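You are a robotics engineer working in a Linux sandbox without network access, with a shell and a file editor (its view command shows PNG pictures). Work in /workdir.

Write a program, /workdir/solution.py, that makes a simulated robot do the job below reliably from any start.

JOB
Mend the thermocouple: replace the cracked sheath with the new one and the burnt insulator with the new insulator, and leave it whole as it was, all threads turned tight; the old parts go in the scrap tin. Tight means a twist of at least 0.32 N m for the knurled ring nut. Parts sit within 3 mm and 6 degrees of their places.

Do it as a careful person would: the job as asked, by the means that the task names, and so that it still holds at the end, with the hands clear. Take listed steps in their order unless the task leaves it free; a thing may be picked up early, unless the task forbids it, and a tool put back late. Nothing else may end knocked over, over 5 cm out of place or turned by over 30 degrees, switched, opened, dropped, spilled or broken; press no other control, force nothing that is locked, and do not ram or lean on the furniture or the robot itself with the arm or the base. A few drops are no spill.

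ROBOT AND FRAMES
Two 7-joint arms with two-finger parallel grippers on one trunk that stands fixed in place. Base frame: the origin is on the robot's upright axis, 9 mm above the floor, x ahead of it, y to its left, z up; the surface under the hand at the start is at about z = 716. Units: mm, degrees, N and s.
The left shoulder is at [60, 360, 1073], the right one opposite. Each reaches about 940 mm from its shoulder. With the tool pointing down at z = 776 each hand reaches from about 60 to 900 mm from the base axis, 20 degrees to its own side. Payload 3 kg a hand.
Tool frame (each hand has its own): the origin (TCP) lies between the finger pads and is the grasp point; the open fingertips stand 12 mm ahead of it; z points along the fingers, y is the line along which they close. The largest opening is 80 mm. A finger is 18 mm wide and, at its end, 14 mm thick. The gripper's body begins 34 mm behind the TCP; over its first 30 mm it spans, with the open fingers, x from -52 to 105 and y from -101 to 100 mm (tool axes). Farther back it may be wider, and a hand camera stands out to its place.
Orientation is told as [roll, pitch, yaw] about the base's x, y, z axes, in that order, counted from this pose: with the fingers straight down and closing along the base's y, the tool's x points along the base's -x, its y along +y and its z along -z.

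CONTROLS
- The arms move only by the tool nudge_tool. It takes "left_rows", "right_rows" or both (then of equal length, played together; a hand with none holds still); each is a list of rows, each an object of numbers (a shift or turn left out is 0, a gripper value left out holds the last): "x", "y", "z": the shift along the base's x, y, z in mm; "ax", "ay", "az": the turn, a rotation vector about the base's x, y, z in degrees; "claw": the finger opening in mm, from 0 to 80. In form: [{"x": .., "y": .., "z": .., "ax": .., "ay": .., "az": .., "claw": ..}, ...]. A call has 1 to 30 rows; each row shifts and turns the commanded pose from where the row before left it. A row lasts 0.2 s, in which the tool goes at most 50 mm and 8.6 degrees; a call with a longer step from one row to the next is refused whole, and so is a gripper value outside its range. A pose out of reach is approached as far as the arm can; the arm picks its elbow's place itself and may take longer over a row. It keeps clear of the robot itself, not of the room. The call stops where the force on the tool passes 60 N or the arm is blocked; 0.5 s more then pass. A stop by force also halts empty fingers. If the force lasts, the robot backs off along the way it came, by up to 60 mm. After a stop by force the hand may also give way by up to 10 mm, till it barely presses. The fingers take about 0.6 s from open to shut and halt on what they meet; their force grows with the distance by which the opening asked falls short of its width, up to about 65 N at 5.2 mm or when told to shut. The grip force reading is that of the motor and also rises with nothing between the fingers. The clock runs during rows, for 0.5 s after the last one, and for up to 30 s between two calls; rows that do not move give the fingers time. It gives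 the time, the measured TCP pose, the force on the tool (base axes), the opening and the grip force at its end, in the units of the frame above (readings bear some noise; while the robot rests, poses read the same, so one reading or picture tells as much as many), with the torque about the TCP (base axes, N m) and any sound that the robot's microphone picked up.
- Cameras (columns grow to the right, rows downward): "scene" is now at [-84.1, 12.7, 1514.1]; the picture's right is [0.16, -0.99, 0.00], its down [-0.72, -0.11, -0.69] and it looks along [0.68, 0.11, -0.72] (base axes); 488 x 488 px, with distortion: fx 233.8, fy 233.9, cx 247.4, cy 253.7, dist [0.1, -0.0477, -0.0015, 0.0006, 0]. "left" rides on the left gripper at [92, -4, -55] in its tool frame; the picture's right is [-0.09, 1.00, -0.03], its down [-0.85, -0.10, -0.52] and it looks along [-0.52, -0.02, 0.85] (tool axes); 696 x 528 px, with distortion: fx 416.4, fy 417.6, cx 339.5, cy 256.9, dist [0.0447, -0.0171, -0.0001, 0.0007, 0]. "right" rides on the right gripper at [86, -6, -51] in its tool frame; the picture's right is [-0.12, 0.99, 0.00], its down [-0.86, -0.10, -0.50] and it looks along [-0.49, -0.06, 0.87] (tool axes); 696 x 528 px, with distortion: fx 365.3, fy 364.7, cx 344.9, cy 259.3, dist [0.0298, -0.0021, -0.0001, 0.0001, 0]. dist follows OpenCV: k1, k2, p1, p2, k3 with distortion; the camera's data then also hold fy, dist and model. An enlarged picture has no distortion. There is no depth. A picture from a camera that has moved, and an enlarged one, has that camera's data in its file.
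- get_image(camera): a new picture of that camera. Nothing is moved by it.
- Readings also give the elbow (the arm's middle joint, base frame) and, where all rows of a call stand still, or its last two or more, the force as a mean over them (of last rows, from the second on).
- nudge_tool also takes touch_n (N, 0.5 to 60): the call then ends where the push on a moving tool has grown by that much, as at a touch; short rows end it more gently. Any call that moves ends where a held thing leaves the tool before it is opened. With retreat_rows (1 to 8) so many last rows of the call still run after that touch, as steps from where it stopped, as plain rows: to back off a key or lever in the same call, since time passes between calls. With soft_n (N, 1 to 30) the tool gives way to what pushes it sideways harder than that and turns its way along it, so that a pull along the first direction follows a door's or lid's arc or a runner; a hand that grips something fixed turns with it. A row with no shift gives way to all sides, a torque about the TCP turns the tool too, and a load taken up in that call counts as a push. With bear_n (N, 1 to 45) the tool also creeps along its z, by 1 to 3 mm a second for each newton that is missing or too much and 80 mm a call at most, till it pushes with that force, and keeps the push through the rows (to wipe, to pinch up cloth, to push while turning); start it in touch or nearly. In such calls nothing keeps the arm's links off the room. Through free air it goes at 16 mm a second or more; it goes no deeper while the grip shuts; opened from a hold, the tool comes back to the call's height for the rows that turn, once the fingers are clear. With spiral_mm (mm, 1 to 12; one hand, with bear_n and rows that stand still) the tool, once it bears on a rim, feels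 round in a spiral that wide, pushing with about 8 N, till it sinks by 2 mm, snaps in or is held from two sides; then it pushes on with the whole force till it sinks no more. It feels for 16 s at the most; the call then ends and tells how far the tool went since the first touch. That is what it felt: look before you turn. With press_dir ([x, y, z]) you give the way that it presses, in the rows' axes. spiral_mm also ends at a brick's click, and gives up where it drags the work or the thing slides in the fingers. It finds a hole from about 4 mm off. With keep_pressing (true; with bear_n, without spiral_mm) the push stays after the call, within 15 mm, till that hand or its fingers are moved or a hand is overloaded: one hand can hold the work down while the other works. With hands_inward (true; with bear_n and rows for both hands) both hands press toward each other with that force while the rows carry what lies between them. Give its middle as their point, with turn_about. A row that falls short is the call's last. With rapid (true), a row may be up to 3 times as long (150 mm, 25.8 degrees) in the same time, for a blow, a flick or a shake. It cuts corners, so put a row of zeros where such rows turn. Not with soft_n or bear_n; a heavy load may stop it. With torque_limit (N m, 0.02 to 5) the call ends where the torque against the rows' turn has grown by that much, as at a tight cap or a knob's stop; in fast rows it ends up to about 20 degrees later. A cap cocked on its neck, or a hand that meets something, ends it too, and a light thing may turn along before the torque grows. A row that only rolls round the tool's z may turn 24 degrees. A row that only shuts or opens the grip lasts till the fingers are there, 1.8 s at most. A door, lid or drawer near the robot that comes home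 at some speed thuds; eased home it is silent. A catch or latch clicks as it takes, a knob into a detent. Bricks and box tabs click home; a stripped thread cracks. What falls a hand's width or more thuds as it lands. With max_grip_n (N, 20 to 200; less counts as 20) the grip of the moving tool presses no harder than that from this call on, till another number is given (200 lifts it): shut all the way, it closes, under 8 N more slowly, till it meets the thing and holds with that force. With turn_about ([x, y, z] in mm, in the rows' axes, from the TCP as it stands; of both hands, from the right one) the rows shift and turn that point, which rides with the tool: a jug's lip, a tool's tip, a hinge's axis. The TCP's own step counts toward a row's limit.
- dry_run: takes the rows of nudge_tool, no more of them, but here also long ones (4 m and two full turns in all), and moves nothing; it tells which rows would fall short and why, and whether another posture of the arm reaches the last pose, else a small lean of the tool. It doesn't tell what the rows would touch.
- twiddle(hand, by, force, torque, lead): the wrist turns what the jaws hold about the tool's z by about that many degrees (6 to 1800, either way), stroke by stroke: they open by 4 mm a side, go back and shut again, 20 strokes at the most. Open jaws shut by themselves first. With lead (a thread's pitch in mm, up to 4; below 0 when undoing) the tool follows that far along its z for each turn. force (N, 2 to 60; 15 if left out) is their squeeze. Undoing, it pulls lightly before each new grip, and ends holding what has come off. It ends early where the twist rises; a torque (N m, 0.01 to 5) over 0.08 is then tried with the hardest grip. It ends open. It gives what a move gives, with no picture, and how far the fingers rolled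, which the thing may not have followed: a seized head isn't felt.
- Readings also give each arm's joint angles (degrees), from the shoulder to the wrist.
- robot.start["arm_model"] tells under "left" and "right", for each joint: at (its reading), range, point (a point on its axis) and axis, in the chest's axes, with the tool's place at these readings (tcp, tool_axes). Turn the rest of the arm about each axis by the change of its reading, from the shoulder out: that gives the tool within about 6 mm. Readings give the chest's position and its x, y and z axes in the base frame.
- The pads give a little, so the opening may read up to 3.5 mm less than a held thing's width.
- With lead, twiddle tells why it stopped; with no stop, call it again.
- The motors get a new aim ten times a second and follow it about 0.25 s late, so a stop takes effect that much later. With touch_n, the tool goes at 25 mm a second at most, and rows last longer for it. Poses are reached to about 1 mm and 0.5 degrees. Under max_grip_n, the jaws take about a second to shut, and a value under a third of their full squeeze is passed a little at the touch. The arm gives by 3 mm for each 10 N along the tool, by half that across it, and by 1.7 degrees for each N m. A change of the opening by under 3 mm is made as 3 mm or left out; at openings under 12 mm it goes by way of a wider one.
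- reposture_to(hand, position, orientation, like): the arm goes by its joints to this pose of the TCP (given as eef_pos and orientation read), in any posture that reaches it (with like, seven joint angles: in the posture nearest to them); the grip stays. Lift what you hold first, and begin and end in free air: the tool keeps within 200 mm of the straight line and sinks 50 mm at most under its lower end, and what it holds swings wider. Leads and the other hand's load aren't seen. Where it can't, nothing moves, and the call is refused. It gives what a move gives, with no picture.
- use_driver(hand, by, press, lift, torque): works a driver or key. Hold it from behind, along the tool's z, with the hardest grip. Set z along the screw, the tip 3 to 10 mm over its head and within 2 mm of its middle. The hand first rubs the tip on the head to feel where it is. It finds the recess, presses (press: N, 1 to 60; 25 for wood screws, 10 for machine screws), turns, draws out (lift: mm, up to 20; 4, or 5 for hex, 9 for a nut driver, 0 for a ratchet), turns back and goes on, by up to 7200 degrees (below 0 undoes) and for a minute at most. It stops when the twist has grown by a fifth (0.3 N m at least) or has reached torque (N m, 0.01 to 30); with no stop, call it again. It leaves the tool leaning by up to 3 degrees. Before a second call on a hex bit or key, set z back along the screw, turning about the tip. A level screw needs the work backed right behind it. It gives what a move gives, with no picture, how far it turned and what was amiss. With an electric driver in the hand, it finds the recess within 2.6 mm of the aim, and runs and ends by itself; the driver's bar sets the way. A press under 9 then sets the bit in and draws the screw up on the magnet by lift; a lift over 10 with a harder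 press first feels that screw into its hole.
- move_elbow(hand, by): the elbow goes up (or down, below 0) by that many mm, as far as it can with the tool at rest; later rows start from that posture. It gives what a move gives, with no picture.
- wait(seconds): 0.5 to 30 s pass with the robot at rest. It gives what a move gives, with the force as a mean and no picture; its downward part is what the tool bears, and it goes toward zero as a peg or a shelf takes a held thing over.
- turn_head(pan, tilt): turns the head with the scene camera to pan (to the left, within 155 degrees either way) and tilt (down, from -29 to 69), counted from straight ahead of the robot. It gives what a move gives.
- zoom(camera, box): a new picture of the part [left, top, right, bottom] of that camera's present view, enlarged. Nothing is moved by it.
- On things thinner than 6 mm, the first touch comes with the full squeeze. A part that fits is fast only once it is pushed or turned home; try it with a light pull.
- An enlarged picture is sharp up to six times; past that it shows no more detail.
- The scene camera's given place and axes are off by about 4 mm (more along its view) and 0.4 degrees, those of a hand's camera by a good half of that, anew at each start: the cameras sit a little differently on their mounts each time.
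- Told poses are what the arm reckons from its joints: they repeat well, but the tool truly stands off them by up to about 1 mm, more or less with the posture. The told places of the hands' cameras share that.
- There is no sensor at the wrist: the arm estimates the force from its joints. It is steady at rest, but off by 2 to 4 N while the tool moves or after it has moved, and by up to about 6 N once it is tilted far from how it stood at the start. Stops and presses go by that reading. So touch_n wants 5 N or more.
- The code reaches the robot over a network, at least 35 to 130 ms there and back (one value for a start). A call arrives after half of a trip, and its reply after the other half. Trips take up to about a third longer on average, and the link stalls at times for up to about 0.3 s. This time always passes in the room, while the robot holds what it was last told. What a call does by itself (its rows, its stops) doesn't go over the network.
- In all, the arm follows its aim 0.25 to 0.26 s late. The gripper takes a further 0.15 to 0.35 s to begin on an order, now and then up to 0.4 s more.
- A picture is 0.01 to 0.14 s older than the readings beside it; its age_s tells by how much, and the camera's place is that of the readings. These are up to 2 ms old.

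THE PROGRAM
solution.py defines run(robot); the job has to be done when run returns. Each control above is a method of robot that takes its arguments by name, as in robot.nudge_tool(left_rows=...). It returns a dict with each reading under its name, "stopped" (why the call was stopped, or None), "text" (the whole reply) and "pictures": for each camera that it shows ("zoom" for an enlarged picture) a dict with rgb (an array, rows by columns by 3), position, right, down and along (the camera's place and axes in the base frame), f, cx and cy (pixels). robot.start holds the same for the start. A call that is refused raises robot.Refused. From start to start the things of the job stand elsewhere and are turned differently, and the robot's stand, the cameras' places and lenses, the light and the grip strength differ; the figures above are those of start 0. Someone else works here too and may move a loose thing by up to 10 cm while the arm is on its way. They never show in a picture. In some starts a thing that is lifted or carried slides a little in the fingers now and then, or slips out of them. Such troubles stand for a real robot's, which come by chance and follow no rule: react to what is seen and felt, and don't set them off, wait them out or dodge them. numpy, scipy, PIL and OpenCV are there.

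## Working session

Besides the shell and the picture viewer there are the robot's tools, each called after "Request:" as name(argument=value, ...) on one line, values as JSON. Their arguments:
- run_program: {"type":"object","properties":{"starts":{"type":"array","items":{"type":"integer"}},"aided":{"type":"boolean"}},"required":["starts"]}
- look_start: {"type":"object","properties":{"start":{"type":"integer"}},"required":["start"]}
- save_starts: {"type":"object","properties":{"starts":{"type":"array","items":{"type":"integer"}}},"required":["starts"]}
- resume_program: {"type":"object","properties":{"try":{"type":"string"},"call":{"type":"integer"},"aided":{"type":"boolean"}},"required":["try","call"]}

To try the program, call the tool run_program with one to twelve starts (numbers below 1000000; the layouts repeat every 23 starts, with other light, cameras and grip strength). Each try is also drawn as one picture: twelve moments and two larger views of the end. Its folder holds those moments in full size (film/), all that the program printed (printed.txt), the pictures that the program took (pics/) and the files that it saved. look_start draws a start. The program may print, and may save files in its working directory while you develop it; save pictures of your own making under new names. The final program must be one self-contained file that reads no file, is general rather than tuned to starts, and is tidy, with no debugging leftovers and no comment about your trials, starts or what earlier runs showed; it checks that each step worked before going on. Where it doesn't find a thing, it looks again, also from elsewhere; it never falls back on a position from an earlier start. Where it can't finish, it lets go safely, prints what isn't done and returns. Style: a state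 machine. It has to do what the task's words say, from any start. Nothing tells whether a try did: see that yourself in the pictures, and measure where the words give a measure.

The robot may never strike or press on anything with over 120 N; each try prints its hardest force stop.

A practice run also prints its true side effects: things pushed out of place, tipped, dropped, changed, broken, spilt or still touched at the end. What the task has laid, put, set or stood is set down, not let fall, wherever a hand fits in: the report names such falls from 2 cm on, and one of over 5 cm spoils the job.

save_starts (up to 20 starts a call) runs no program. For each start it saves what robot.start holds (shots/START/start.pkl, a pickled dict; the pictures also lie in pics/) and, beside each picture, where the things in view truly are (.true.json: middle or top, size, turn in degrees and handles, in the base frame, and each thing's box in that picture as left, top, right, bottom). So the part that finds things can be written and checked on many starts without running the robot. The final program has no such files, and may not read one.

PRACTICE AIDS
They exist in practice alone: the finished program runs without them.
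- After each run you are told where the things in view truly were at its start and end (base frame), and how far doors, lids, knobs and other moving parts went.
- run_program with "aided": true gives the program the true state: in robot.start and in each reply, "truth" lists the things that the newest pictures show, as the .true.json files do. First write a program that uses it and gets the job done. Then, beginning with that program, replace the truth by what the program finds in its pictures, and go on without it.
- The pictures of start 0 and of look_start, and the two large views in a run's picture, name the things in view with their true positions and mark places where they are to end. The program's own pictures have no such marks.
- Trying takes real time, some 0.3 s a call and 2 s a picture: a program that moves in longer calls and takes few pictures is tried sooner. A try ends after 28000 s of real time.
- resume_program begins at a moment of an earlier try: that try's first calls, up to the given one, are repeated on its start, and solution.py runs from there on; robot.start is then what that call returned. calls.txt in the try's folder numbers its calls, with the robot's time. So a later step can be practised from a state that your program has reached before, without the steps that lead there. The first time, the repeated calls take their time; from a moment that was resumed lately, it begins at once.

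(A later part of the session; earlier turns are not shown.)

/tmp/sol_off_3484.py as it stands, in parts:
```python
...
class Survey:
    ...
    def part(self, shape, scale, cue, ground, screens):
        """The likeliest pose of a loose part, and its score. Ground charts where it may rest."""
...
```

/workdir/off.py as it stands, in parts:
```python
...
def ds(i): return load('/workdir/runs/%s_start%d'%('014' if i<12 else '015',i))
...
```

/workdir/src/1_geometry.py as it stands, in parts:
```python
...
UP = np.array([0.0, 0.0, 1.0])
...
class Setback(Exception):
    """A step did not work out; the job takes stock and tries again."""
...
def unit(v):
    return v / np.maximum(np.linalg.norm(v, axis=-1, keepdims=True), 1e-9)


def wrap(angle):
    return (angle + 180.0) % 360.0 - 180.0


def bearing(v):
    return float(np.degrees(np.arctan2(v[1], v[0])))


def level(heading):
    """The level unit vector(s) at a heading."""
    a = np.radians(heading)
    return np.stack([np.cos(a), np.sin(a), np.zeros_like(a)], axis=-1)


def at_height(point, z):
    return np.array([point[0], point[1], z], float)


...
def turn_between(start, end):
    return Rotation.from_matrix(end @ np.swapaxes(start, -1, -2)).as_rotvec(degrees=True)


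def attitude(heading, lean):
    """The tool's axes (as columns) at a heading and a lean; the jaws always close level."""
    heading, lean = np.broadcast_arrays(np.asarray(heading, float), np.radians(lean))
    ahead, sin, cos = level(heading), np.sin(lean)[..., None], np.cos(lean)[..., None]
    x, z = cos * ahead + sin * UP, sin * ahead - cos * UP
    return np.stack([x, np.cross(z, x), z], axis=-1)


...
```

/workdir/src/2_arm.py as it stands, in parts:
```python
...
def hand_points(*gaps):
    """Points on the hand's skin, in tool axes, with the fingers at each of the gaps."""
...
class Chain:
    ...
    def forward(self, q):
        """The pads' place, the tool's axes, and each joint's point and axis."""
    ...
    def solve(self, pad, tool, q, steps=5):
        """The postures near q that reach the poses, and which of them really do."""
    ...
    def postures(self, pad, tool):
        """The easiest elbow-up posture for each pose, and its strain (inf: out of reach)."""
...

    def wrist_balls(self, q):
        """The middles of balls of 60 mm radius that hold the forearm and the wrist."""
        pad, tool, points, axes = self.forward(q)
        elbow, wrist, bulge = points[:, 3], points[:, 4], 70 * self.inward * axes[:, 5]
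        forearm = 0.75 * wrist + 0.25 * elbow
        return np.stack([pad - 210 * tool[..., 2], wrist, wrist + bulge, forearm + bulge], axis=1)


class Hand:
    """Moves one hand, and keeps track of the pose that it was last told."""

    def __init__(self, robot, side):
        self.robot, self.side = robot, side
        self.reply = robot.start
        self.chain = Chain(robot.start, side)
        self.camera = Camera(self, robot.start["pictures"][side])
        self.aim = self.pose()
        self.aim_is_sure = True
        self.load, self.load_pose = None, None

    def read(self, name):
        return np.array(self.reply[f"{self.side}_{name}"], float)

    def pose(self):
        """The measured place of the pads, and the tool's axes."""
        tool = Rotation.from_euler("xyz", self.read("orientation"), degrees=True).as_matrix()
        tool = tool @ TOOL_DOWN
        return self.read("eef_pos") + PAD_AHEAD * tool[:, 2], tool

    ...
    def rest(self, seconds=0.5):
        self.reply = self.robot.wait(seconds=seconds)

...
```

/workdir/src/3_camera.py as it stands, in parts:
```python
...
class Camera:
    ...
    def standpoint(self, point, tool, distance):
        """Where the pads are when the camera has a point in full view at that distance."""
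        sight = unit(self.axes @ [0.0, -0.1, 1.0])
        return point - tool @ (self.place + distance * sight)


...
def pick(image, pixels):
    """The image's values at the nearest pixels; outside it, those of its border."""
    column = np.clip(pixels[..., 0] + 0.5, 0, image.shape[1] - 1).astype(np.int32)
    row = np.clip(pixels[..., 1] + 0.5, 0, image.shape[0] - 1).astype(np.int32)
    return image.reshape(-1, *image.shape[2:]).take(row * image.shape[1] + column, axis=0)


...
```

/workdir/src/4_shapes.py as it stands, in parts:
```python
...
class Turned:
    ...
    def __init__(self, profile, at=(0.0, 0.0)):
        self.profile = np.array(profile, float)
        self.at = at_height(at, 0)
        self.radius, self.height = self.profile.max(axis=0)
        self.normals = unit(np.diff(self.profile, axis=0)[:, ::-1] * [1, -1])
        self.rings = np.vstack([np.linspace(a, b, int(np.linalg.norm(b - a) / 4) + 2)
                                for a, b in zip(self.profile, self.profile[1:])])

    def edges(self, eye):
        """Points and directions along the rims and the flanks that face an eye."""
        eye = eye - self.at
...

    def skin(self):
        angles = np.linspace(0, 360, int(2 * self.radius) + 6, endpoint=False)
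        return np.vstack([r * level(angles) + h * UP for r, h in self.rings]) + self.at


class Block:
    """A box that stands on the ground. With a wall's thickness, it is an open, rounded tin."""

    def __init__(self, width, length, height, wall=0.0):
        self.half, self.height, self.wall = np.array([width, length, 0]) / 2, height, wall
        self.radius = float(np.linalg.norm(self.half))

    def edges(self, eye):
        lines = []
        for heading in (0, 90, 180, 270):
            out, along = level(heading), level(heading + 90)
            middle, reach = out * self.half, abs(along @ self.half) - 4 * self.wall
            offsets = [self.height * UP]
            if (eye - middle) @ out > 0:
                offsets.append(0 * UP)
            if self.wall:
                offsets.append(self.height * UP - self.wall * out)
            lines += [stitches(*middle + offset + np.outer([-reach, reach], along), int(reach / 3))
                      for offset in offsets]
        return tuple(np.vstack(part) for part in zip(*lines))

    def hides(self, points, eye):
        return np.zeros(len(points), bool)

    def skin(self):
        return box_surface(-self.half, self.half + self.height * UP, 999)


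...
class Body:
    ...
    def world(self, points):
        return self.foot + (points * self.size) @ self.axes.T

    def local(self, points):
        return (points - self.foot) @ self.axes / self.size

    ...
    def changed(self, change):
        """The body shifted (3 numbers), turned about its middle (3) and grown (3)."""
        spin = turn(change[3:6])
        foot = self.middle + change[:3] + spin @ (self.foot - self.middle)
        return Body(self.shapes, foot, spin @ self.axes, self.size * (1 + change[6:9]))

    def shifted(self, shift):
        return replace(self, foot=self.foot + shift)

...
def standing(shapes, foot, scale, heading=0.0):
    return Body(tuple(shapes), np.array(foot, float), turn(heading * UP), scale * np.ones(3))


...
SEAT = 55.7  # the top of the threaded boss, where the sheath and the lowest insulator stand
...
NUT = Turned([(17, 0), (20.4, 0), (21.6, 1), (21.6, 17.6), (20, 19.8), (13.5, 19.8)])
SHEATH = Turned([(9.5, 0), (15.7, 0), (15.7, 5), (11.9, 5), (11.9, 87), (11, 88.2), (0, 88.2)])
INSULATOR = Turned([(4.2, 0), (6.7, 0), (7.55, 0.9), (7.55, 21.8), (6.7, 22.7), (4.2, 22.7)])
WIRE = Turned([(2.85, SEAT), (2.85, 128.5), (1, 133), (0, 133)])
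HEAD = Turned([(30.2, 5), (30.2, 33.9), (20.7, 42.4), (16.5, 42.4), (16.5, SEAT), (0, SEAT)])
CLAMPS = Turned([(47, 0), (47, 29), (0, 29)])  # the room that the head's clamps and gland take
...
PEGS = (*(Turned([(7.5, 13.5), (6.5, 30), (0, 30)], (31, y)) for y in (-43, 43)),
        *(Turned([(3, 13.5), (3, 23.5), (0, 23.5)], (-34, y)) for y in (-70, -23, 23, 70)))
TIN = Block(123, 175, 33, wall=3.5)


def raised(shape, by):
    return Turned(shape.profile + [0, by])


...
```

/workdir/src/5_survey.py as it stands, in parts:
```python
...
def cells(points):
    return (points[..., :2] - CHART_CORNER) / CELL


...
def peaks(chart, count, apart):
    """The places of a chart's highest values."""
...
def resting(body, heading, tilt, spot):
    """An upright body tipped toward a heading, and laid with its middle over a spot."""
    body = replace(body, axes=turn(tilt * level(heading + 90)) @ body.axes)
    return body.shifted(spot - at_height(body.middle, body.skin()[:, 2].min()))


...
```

```bash
cd /workdir && cat > src/6_bench.py <<'EOF'


# ----------------------------------------------------------------------------- the bench

class Where(Enum):
    MOUNTED = auto()
    LOOSE = auto()
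    HELD = auto()
    SCRAPPED = auto()
    LOST = auto()


@dataclass(eq=False)
class Part:
    name: str
    shape: Turned
    cue: object
    where: Where
    body: Body = None
    seat: float = SEAT  # the height of its foot on the thermocouple


class Bench:
    """What is known of the things on the bench."""

    def __init__(self, head, top, leaflet):
        self.head, self.top, self.leaflet = replace(head, shapes=(HEAD, WIRE)), top, leaflet
        self.plate = self.board = self.tin = None
        self.parts = []

    @property
    def floor(self):
        return self.head.foot[2]

    @property
    def scale(self):
        return self.head.size[0]

    def seated(self, shape, height):
        return replace(self.head, shapes=(shape,)).shifted(height * self.scale * UP)

    def thermocouple(self, without=None):
        """The head with all that is mounted on it."""
        mounted = [raised(part.shape, part.seat) for part in self.parts
                   if part.where is Where.MOUNTED and part is not without]
        return replace(self.head, shapes=(HEAD, WIRE, *mounted))

    def lying_about(self, without=None):
        return [part.body for part in self.parts
                if part.where in (Where.LOOSE, Where.SCRAPPED) and part is not without]

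    def in_tin(self, body):
        return bool((np.abs(self.tin.local(body.middle)[:2]) < TIN.half[:2]).all())

    def ground(self):
        """Charts the height at which a part would rest."""
        chart = np.full(self.top.shape, self.floor, np.float32)
        for body in (self.plate, self.board):
            if body:
                paint(chart, body.skin(), self.floor + body.shapes[0].height * body.size[2])
        if self.tin:
            paint(chart, self.tin.skin(), self.floor + TIN_FLOOR)
        return chart

    def heights(self, without=None):
        """Charts how high things stand; those whose place is less sure are drawn larger."""
        chart = self.ground()
        if self.tin:
            rim = cv2.convexHull(np.round(cells(self.tin.skin())).astype(np.int32))
            cv2.polylines(chart, [rim], True, self.floor + self.tin.height + 3, int(10 / CELL))
        turned = [self.thermocouple(without), replace(self.head, shapes=(CLAMPS,))]
        turned += [replace(self.board, shapes=PEGS)] if self.board else []
        pieces = [body.world(piece) for body in turned + self.lying_about(without)
                  for shape in body.shapes for piece in shape.pieces()]
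        for piece in sorted(pieces, key=lambda piece: piece[:, 2].max()):
            paint(chart, piece, piece[:, 2].max())
        if self.leaflet is not None:
            start, end = self.leaflet
            along = unit(end - start)
            behind, aside = ((CHART - start[:2]) @ way[:2] for way in (np.cross(along, UP), along))
            within = (aside > 0) & (aside < np.linalg.norm(end - start))
            chart = np.maximum(chart, self.floor + within * np.clip(1.8 * behind, 0, 300))
        return chart.astype(np.float32)

    def free_spots(self, part, count):
        """Places on the bare bench, near the thermocouple but not in the way of work on it."""
        bare = self.top & (self.heights(part) < self.floor + 1)
        room = cv2.distanceTransform(bare.astype(np.uint8), cv2.DIST_L2, 5) * CELL
        inland = cv2.distanceTransform(self.top.astype(np.uint8), cv2.DIST_L2, 5) * CELL
        away = np.linalg.norm(CHART - self.head.foot[:2], axis=2)
        fits = (room > part.body.radius + 22) & (inland > 80) & (away > 105 + part.body.height)
        merit = 200 + np.minimum(room, 75) - 0.15 * away - 0.05 * (CHART[..., 0] - 600)
        return [at_height(spot, self.floor) for spot in peaks(merit * fits, count, 90)]

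    def room_in_tin(self, part):
        """Poses for a part on the tin's floor, the roomiest first. A sheath is laid down."""
        heights, floor = self.heights(part), self.floor + TIN_FLOOR
        room = cv2.distanceTransform((heights < floor + 0.5).astype(np.uint8), cv2.DIST_L2, 5) * CELL
        upright, poses = standing([part.shape], self.tin.foot, self.scale), []
        for offset in itertools.product((-24, 0, 24), (-45, -20, 0, 20, 45), [0]):
            spot = at_height(self.tin.world(np.array(offset)), floor)
            poses += [resting(upright, heading, SHEATH_ON_SIDE, spot) for heading in range(0, 360, 15)] \
                if part.shape is SHEATH else [replace(upright, foot=spot)]
        spare = np.array([pick(room, cells(pose.skin())).min() for pose in poses])
        return [poses[k] for k in np.argsort(-spare) if spare[k] > min(0.5 * spare.max(), 10)]


def paint(chart, points, value):
    """Fills in the ground under some points."""
    hull = cv2.convexHull(np.round(16 * cells(points)).astype(np.int32))
    cv2.fillConvexPoly(chart, hull, float(value), shift=4)


class Relief:
    """The heights of things, swollen by several margins, to tell how near points come to them."""
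    MARGINS = (2, 5, 11, 24)
    WEIGHTS = (0.35, 0.12, 0.03)

    def __init__(self, bench, without=None):
        heights, ground = bench.heights(without), bench.ground()
        standing_up = np.where(heights > ground + 0.5, heights, 0)
        self.layers = np.dstack([
            np.maximum(cv2.dilate(standing_up, disc(margin)) + margin,
                       cv2.dilate(ground, disc(margin)) + 1.5) for margin in self.MARGINS])

    def depths(self, points):
        """How far points lie under each swollen relief."""
        return pick(self.layers, cells(points)) - points[..., 2:]

    def crowding(self, points):
        """A cost for each set of points; infinite where one of them would touch."""
        counts = (self.depths(points) > 0).sum(axis=-2)
        return np.where(counts[:, 0] > 0, np.inf, np.sqrt(counts[:, 1:]) @ self.WEIGHTS)

    def screens(self, point, eyes):
        """From which eyes something stands in the way of a point."""
        sight = point + unit(eyes - point)[:, None] * np.arange(25.0, 220, 3)[:, None]
        return (self.depths(sight)[..., 1] > 0).any(axis=1)


def disc(radius):
    return cv2.getStructuringElement(cv2.MORPH_ELLIPSE, (2 * int(radius / CELL) + 1,) * 2)


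def placed(points, pads, tools):
    """Points given in tool axes, at each of many poses."""
    return pads[:, None].astype(np.float32) + points @ np.swapaxes(tools, 1, 2).astype(np.float32)
EOF
cat > src/7_planner.py <<'EOF'


# ----------------------------------------------------------------------------- planning

HEADINGS = np.arange(0.0, 360, 15)
JAW_ROOM = 14.0  # how much wider than a part the jaws open
LIFT = 105.0  # how far a hand must be able to rise from any grip


@dataclass(frozen=True)
class Grip:
    """A way to hold a part."""
    lean: float  # the hand's lean when the part is upright
    depth: float  # of the gripped point, under the part's top
    offset: tuple = (0.0, 0.0, 0.0)  # from that point to the pads, in tool axes
    cost: float = 0.0


@dataclass(frozen=True, eq=False)
class Stance:
    """A pose of a hand with the arm's posture for it, and the body that it is meant for."""
    cost: float
    pad: np.ndarray = None
    tool: np.ndarray = None
    q: np.ndarray = None
    body: Body = None


@dataclass(frozen=True, eq=False)
class Leg:
    """One move of a part by one hand."""
    cost: float
    hand: Hand = None
    grip: Grip = None
    take: Stance = None
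    put: Stance = None
    is_last: bool = True


NUT_GRIP = Grip(50, 6)  # slanted so that the sheath passes between the palm and the camera


def grips_for(shape):
    """The ways to hold a part, the plainest first."""
    leans = (0, -15, 15, 30, 42, 52, 62, 72, 82, 92, 105, 120, 150, -70, -90, -110)
    if shape is NUT:
        return [NUT_GRIP] + [Grip(lean, 9, cost=1 + abs(lean) / 100) for lean in leans]
    holds = [(13, (0, 0, 0), 0.0), (15, (0, 0, -4), 0.5)] if shape is SHEATH else \
        [(6, (0, 0, 0), 0.0), (10, (0, 0, -5), 0.8), (5, (4.5, 0, 0), 1.6), (5, (-4.5, 0, 0), 1.6)]
    grips = [Grip(lean, depth, offset, cost + abs(lean) / 70)
             for lean in leans for depth, offset, cost in holds]
    return sorted(grips, key=lambda grip: grip.cost)


def grip_width(body):
    return 2 * GRIPPED_RADIUS[body.shapes[0]] * body.size[0]


def grip_poses(body, grip):
    """The poses of a hand that holds a body in a grip, each with the body as it counts then."""
    ends, headings = [body], HEADINGS
    if 25 < body.tilt < 155:
        headings = bearing(body.axes[:, 2]) + np.array([0.0, 180.0])
        if body.shapes[0] is INSULATOR:
            ends.append(body.changed(np.pad(180 * UP, 3)))
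    for end in ends:
        axis = end.axes[:, 2]
        leans = wrap(grip.lean - np.degrees(np.arctan2(level(headings) @ axis, axis[2])))
        for tool in attitude(headings, leans)[(leans > -36) & (leans < 95)]:
            yield end.foot + (end.height - grip.depth) * axis + tool @ grip.offset, tool, end


def cheapest(options):
    return min(options, key=lambda option: option.cost)


class Planner:
    """Chooses hands, grips and viewpoints for one part, with the bench as it is now."""

    def __init__(self, bench, hands, part=None):
        self.bench, self.hands, self.part = bench, hands, part
        self.relief = Relief(bench, part)
        self._stances = {}

    def arm_cost(self, hand, pads, tools, q, lift):
        """How awkward postures are, also once the hand has risen, and how low the wrist is."""
        risen, reached = hand.chain.solve(pads + lift * UP, tools, q)
        clear = (self.relief.depths(hand.chain.wrist_skin(q))[..., 2] < 0).all(axis=1)
        strain = np.maximum(hand.chain.strain(q), hand.chain.strain(risen))
        return np.where(reached & clear, strain, np.inf)

    def best(self, hand, pads, tools, costs, lift):
        """The index, cost and posture of the best of some poses, counting the arm's part."""
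        best = 0, np.inf, None
        for some in np.split(np.argsort(costs), range(48, len(costs), 48)):
            some = some[costs[some] < best[1] - 0.3]
            if not len(some):
                break
            q, strain = hand.chain.postures(pads[some], tools[some])
            total = costs[some] + np.abs(q - hand.posture()).max(axis=1) / 300 \
                + np.maximum(strain, self.arm_cost(hand, pads[some], tools[some], q, lift))
            if total.min() < best[1]:
                best = some[total.argmin()], total.min(), q[total.argmin()]
        return best

    def stance(self, hand, bodies, grip):
        """The best way for a hand to hold any one of some bodies in a grip."""
        key = hand, bodies, grip
        if key not in self._stances:
            self._stances[key] = Stance(np.inf)
            poses = [pose for body in bodies for pose in grip_poses(body, grip)
                     if hand.chain.may_reach(*pose[:2])]
            if poses:
                pads, tools, ends = map(np.array, zip(*poses))
                width = grip_width(bodies[0])
                skin = placed(hand_points(width, width + JAW_ROOM), pads, tools)
                k, cost, q = self.best(hand, pads, tools, self.relief.crowding(skin), LIFT)
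                self._stances[key] = Stance(cost, pads[k], tools[k], q, ends[k])
        return self._stances[key]

    def leg(self, source, goals, grips):
        """The best single move from a body to any one of the goals."""
        best = Leg(np.inf)
        for grip, hand in itertools.product(grips, self.hands):
            cost = grip.cost + (0.6 if hand.is_parked else 0.0)
            if cost + 1.0 < best.cost:
                take = self.stance(hand, (source,), grip)
                if cost + take.cost < best.cost:
                    put = self.stance(hand, goals, grip)
                    best = cheapest([best, Leg(cost + take.cost + put.cost, hand, grip, take, put)])
        return best

    def next_leg(self, goals, last_grips):
        """The move that brings the part to a goal, or to a place where it is gripped anew."""
        source, grips = self.part.body, grips_for(self.part.shape)
        best = self.leg(source, tuple(goals), last_grips)
        for stop in self.stopovers() if best.cost > 9 else ():
            first = self.leg(source, (stop,), grips)
            if first.cost + 4 < best.cost:
                onward = min(self.leg(stop, tuple(goals), last_grips).cost, 30 + stop.tilt / 10)
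                best = cheapest([best, replace(first, cost=first.cost + onward + 4, is_last=False)])
            if best.cost < 12:
                break
        if not np.isfinite(best.cost):
            raise Setback(f"no hand has a way to move the {self.part.name}")
        return best

    def stopovers(self):
        spots = self.bench.free_spots(self.part, 6)
        upright = [standing([self.part.shape], spot, self.bench.scale) for spot in spots]
        yield from upright
        for body, heading in itertools.product(upright[:2], (0, 90, 180, 270)):
            if self.part.body.tilt > 45:
                yield resting(body, heading, 90, body.foot)

    def viewpoint(self, hand, point, distance, like=None, unlike=()):
        """A stance to look at a point from, in an attitude like one or unlike others."""
        tools = attitude(HEADINGS[:, None], np.array([-15, 5, 30, 50])).reshape(-1, 3, 3)
        costs = np.zeros(len(tools))
        if like is not None:
            tools = np.vstack([tools, [like]])
            costs = np.linalg.norm(turn_between(tools, like), axis=1) / 40
        elif len(unlike):
            costs = 5 - np.min([np.linalg.norm(tools - other, axis=1).min(axis=1)
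                                for other in unlike], axis=0) * 4
        pads = hand.camera.standpoint(point, tools, distance)
        costs += 3 * self.relief.crowding(placed(hand.skin(80), pads, tools))
        costs += 6 * self.relief.screens(point, pads + tools @ hand.camera.place)
        k, cost, q = self.best(hand, pads, tools, costs, 30)
        return Stance(cost, pads[k], tools[k], q)

    def stroke(self, nut):
        """The best arc for turning the nut: a leg from its clockwise end, and its length."""
        width, starts, arcs = grip_width(nut), np.arange(0.0, 360, 5), []
        pads = np.tile(nut.foot + (nut.height - NUT_GRIP.depth) * UP, (len(starts), 1))
        tools = attitude(starts, NUT_GRIP.lean)
        crowding = self.relief.crowding(placed(hand_points(width, width + JAW_ROOM), pads, tools))
        for hand in self.hands:
            first, worst = hand.chain.postures(pads, tools)
            q = first
            for steps in range(21):
                turned = np.roll(tools, -steps, axis=0)
                q, reached = hand.chain.solve(pads, turned, q)
                cost = 2 * self.arm_cost(hand, pads, turned, q, LIFT) + np.roll(crowding, -steps)
                worst = np.maximum(worst, np.where(reached & (q[:, 5] > 10), cost, np.inf))
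                k = worst.argmin()
                if steps >= 9:
                    ends = (Stance(0, pads[k], tool[k], posture[k], nut)
                            for tool, posture in ((tools, first), (turned, q)))
                    arcs.append(Leg(worst[k] + 20 / steps, hand, NUT_GRIP, *ends))
        return cheapest(arcs)
EOF
python - <<'EOF'
s=open('/workdir/src/2_arm.py').read()
a=s.index('    def wrist_balls'); b=s.index('class Hand')
s=s[:a]+'''    def may_reach(self, pad, tool):
        """A quick test that no pose within reach fails."""
        return np.linalg.norm(pad - 230 * tool[:, 2] - self.shoulder) < 850

    def wrist_skin(self, q):
        """Points on the undersides of four balls that hold the forearm and the wrist."""
        pad, tool, points, axes = self.forward(q)
        elbow, wrist, bulge = points[:, 3], points[:, 4], 70 * self.inward * axes[:, 5]
        forearm = 0.75 * wrist + 0.25 * elbow
        balls = np.stack([pad - 210 * tool[..., 2], wrist, wrist + bulge, forearm + bulge], axis=1)
        ring = level(np.arange(0.0, 360, 30))
        bowl = 60 * unit(np.vstack([ring, ring - UP, ring - 2.5 * UP, -UP]))
        return (balls[:, :, None] + bowl).reshape(len(q), -1, 3)


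'''+s[b:]
s=s.replace("        self.load, self.load_pose = None, None\n","        self.load, self.load_pose = None, None\n        self.is_parked = False\n")
open('/workdir/src/2_arm.py','w').write(s)
s=open('/workdir/src/4_shapes.py').read()
a=s.index('    def skin(self):\n        angles'); b=s.index('class Block')
s=s[:a]+'''    def skin(self):
        return self.hoops.reshape(-1, 3)

    def pieces(self):
        """The shape cut into thin slices, each as the points of its two rims."""
        return np.concatenate([self.hoops[:-1], self.hoops[1:]], axis=1)


'''+s[b:]
s=s.replace('''                                for a, b in zip(self.profile, self.profile[1:])])
''','''                                for a, b in zip(self.profile, self.profile[1:])])
        self.hoops = self.at + np.array([r * level(np.arange(0.0, 360, 15)) + h * UP
                                         for r, h in self.rings])
''')
s=s.replace('''wall=3.5)
''','''wall=3.5)
TIN_FLOOR = 4.0
SHEATH_ON_SIDE = 92.5  # its tilt when it lies on flange and tip
GRIPPED_RADIUS = {NUT: 21.6, SHEATH: 11.9, INSULATOR: 7.55}
''')
open('/workdir/src/4_shapes.py','w').write(s)
EOF
cat > /tmp/a.py <<'EOF'
from off import *
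H,V,T=ds(0); c=H['left'].chain
q=np.random.uniform(c.low,c.high,(200000,7)); q[:,3]=np.random.uniform(25,60,len(q)); p,t,_,_=c.forward(q)
for d in (190,210,220,230,250): print(d,np.linalg.norm(p-d*t[:,:,2]-c.shoulder,axis=1).max())
EOF
./py /tmp/a.py; cat runs/013_start0/printed.txt | cut -c1-260 | head -30
```

```text
190 809.7642191831243
210 807.4171097952473
220 807.9164753620782
230 809.5142153635135
250 815.809773364558
creep t 611.5 [784.0, 62.9, 779.5] err [0.1 0.1 0. ] [-0.1  0.1 -0.2] F [-3.1, -2.5, -1.0] T [-1.59, 0.38, -0.08] g 41.6 65.1 q [-2, 65, 37, 80, 75, -1, 60] 
['stopped', 'text', 'time_s', 'left_eef_pos', 'left_orientation', 'left_wrist_force', 'left_mean force', 'left_ft_torque', 'left_finger_gap', 'left_finger_force', 'left_joint angles', 'left_elbow', "left joints allow a turn about the tool's z of", 'chest posit
# 0 [0.19, -0.01, 0.28, 0.19] [133.1, 133.0, 133.1, 133.1] 133
creep t 617.5 [784.1, 62.9, 779.5] err [0.2 0.1 0. ] [-0.1  0.1 -0. ] F [-3.4, -4.8, 0.9] T [0.45, -0.85, 0.25] g 41.6 64.5 q [-1, 64, 36, 80, 74, 1, 62] 
# 1 [0.05, 0.11, 0.1, -0.13] [131.2, 131.2, 131.2, 131.2] 131
     knurled ring nut [787.0, 62.0, 772.0] [43.0, 43.0, 20.0] -64.0 0 [763.0, 782.0]
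creep t 623.7 [784.1, 63.0, 779.5] err [0.2 0.2 0. ] [-0.3  0.1  0.1] F [-7.6, -2.5, 4.0] T [0.64, 0.22, 0.2] g 41.6 65.1 q [-1, 64, 34, 81, 72, 4, 63] 
# 2 [-0.09, -0.16, 0.34, 0.34] [129.4, 129.4, 129.4, 129.4] 129
creep t 629.9 [784.2, 63.1, 779.6] err [0.3 0.3 0.1] [-0.4  0.1 -0.2] F [-1.3, -1.6, 1.2] T [0.03, 0.96, -0.2] g 41.6 65.0 q [-1, 63, 33, 81, 70, 6, 64] 
# 3 [0.13, -0.44, -0.45, -0.45] [127.2, 127.2, 127.2, 127.2] 127
     knurled ring nut [787.0, 62.0, 772.0] [43.0, 43.0, 20.0] -68.0 0 [763.0, 782.0]
creep t 636.0 [784.3, 63.2, 779.6] err [0.4 0.4 0.1] [-0.3  0.1  0.2] F [-2.3, -2.4, 0.4] T [-0.25, -0.55, 0.27] g 41.6 64.8 q [0, 63, 32, 82, 68, 8, 66] 
# 4 [0.27, -0.46, 0.27, -0.45] [125.5, 125.5, 125.5, 125.5] 125
creep t 642.0 [784.3, 63.2, 779.6] err [0.4 0.4 0.1] [-0.3  0.3  0. ] F [-1.9, 0.1, 0.6] T [-0.33, -0.68, 0.21] g 41.6 65.1 q [0, 62, 30, 82, 67, 11, 67] 
# 5 [-0.69, 0.21, 0.21, -0.7] [123.4, 123.4, 123.4, 123.4] 123
     knurled ring nut [787.0, 62.0, 772.0] [43.0, 43.0, 20.0] -72.0 0 [763.0, 782.0]
creep t 648.2 [784.4, 63.3, 779.6] err [0.5 0.5 0.1] [-0.3  0.2  0.2] F [3.3, 1.2, 0.5] T [-0.89, 1.68, -0.74] g 41.6 64.7 q [0, 62, 29, 82, 65, 13, 67] 
# 6 [0.02, 0.09, 0.25, -0.84] [121.3, 121.0, 121.1, 121.1] 121
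creep t 654.2 [784.6, 63.2, 779.7] err [0.7 0.4 0.2] [-0.2  0.2  0.2] F [-0.2, 0.4, 0.5] T [-0.54, -0.45, 0.22] g 41.6 65.0 q [0, 62, 28, 81, 64, 15, 68] 
# 7 [-0.91, 0.33, -0.93, -0.92] [119.1, 119.1, 119.1, 119.1] 119
     knurled ring nut [787.0, 62.0, 772.0] [43.0, 43.0, 20.0] -76.0 0 [763.0, 782.0]
creep t 660.4 [784.7, 63.2, 779.7] err [0.8 0.4 0.2] [-0.1  0.3  0. ] F [1.5, 3.2, 0.7] T [-1.1, 0.85, -1.02] g 41.6 64.8 q [0, 62, 27, 81, 62, 18, 68] 
# 8 [-1.02, -1.02, -1.03, 0.38] [117.1, 117.1, 117.1, 117.1] 117
creep t 666.4 [784.7, 63.3, 779.7] err [0.8 0.5 0.2] [-0.1  0.3  0.4] F [2.4, 2.2, 1.0] T [-0.34, 1.43, -0.91] g 41.6 65.2 q [1, 62, 27, 81, 61, 20, 69] 
# 9 [0.63, 0.62, 0.6, -0.93] [115.6, 115.5, 115.5, 115.5] 115
     knurled ring nut [787.0, 62.0, 772.0] [43.0, 43.0, 20.0] -80.0 0 [763.0, 782.0]
creep t 672.5 [784.8, 63.3, 779.8] err [0.9 0.5 0.3] [-0.1  0.3  0.5] F [-0.1, -2.7, -0.2] T [0.05, -0.48, 0.79] g 41.6 65.4 q [1, 62, 26, 80, 59, 22, 69] 
# 10 [0.73, -0.35, 0.82, 0.78] [113.8, 113.6, 113.5, 113.4] 113
creep t 678.5 [784.9, 63.4, 779.8] err [1.  0.6 0.3] [-0.1  0.2  0.6] F [-0.7, -0.3, -0.1] T [-0.12, 0.43, 0.15] g 41.6 64.6 q [1, 62, 25, 80, 58, 24, 69] 
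# 11 [0.28, 0.91, 0.87, -0.98] [111.5, 111.4, 111.3, 111.3] 111
```

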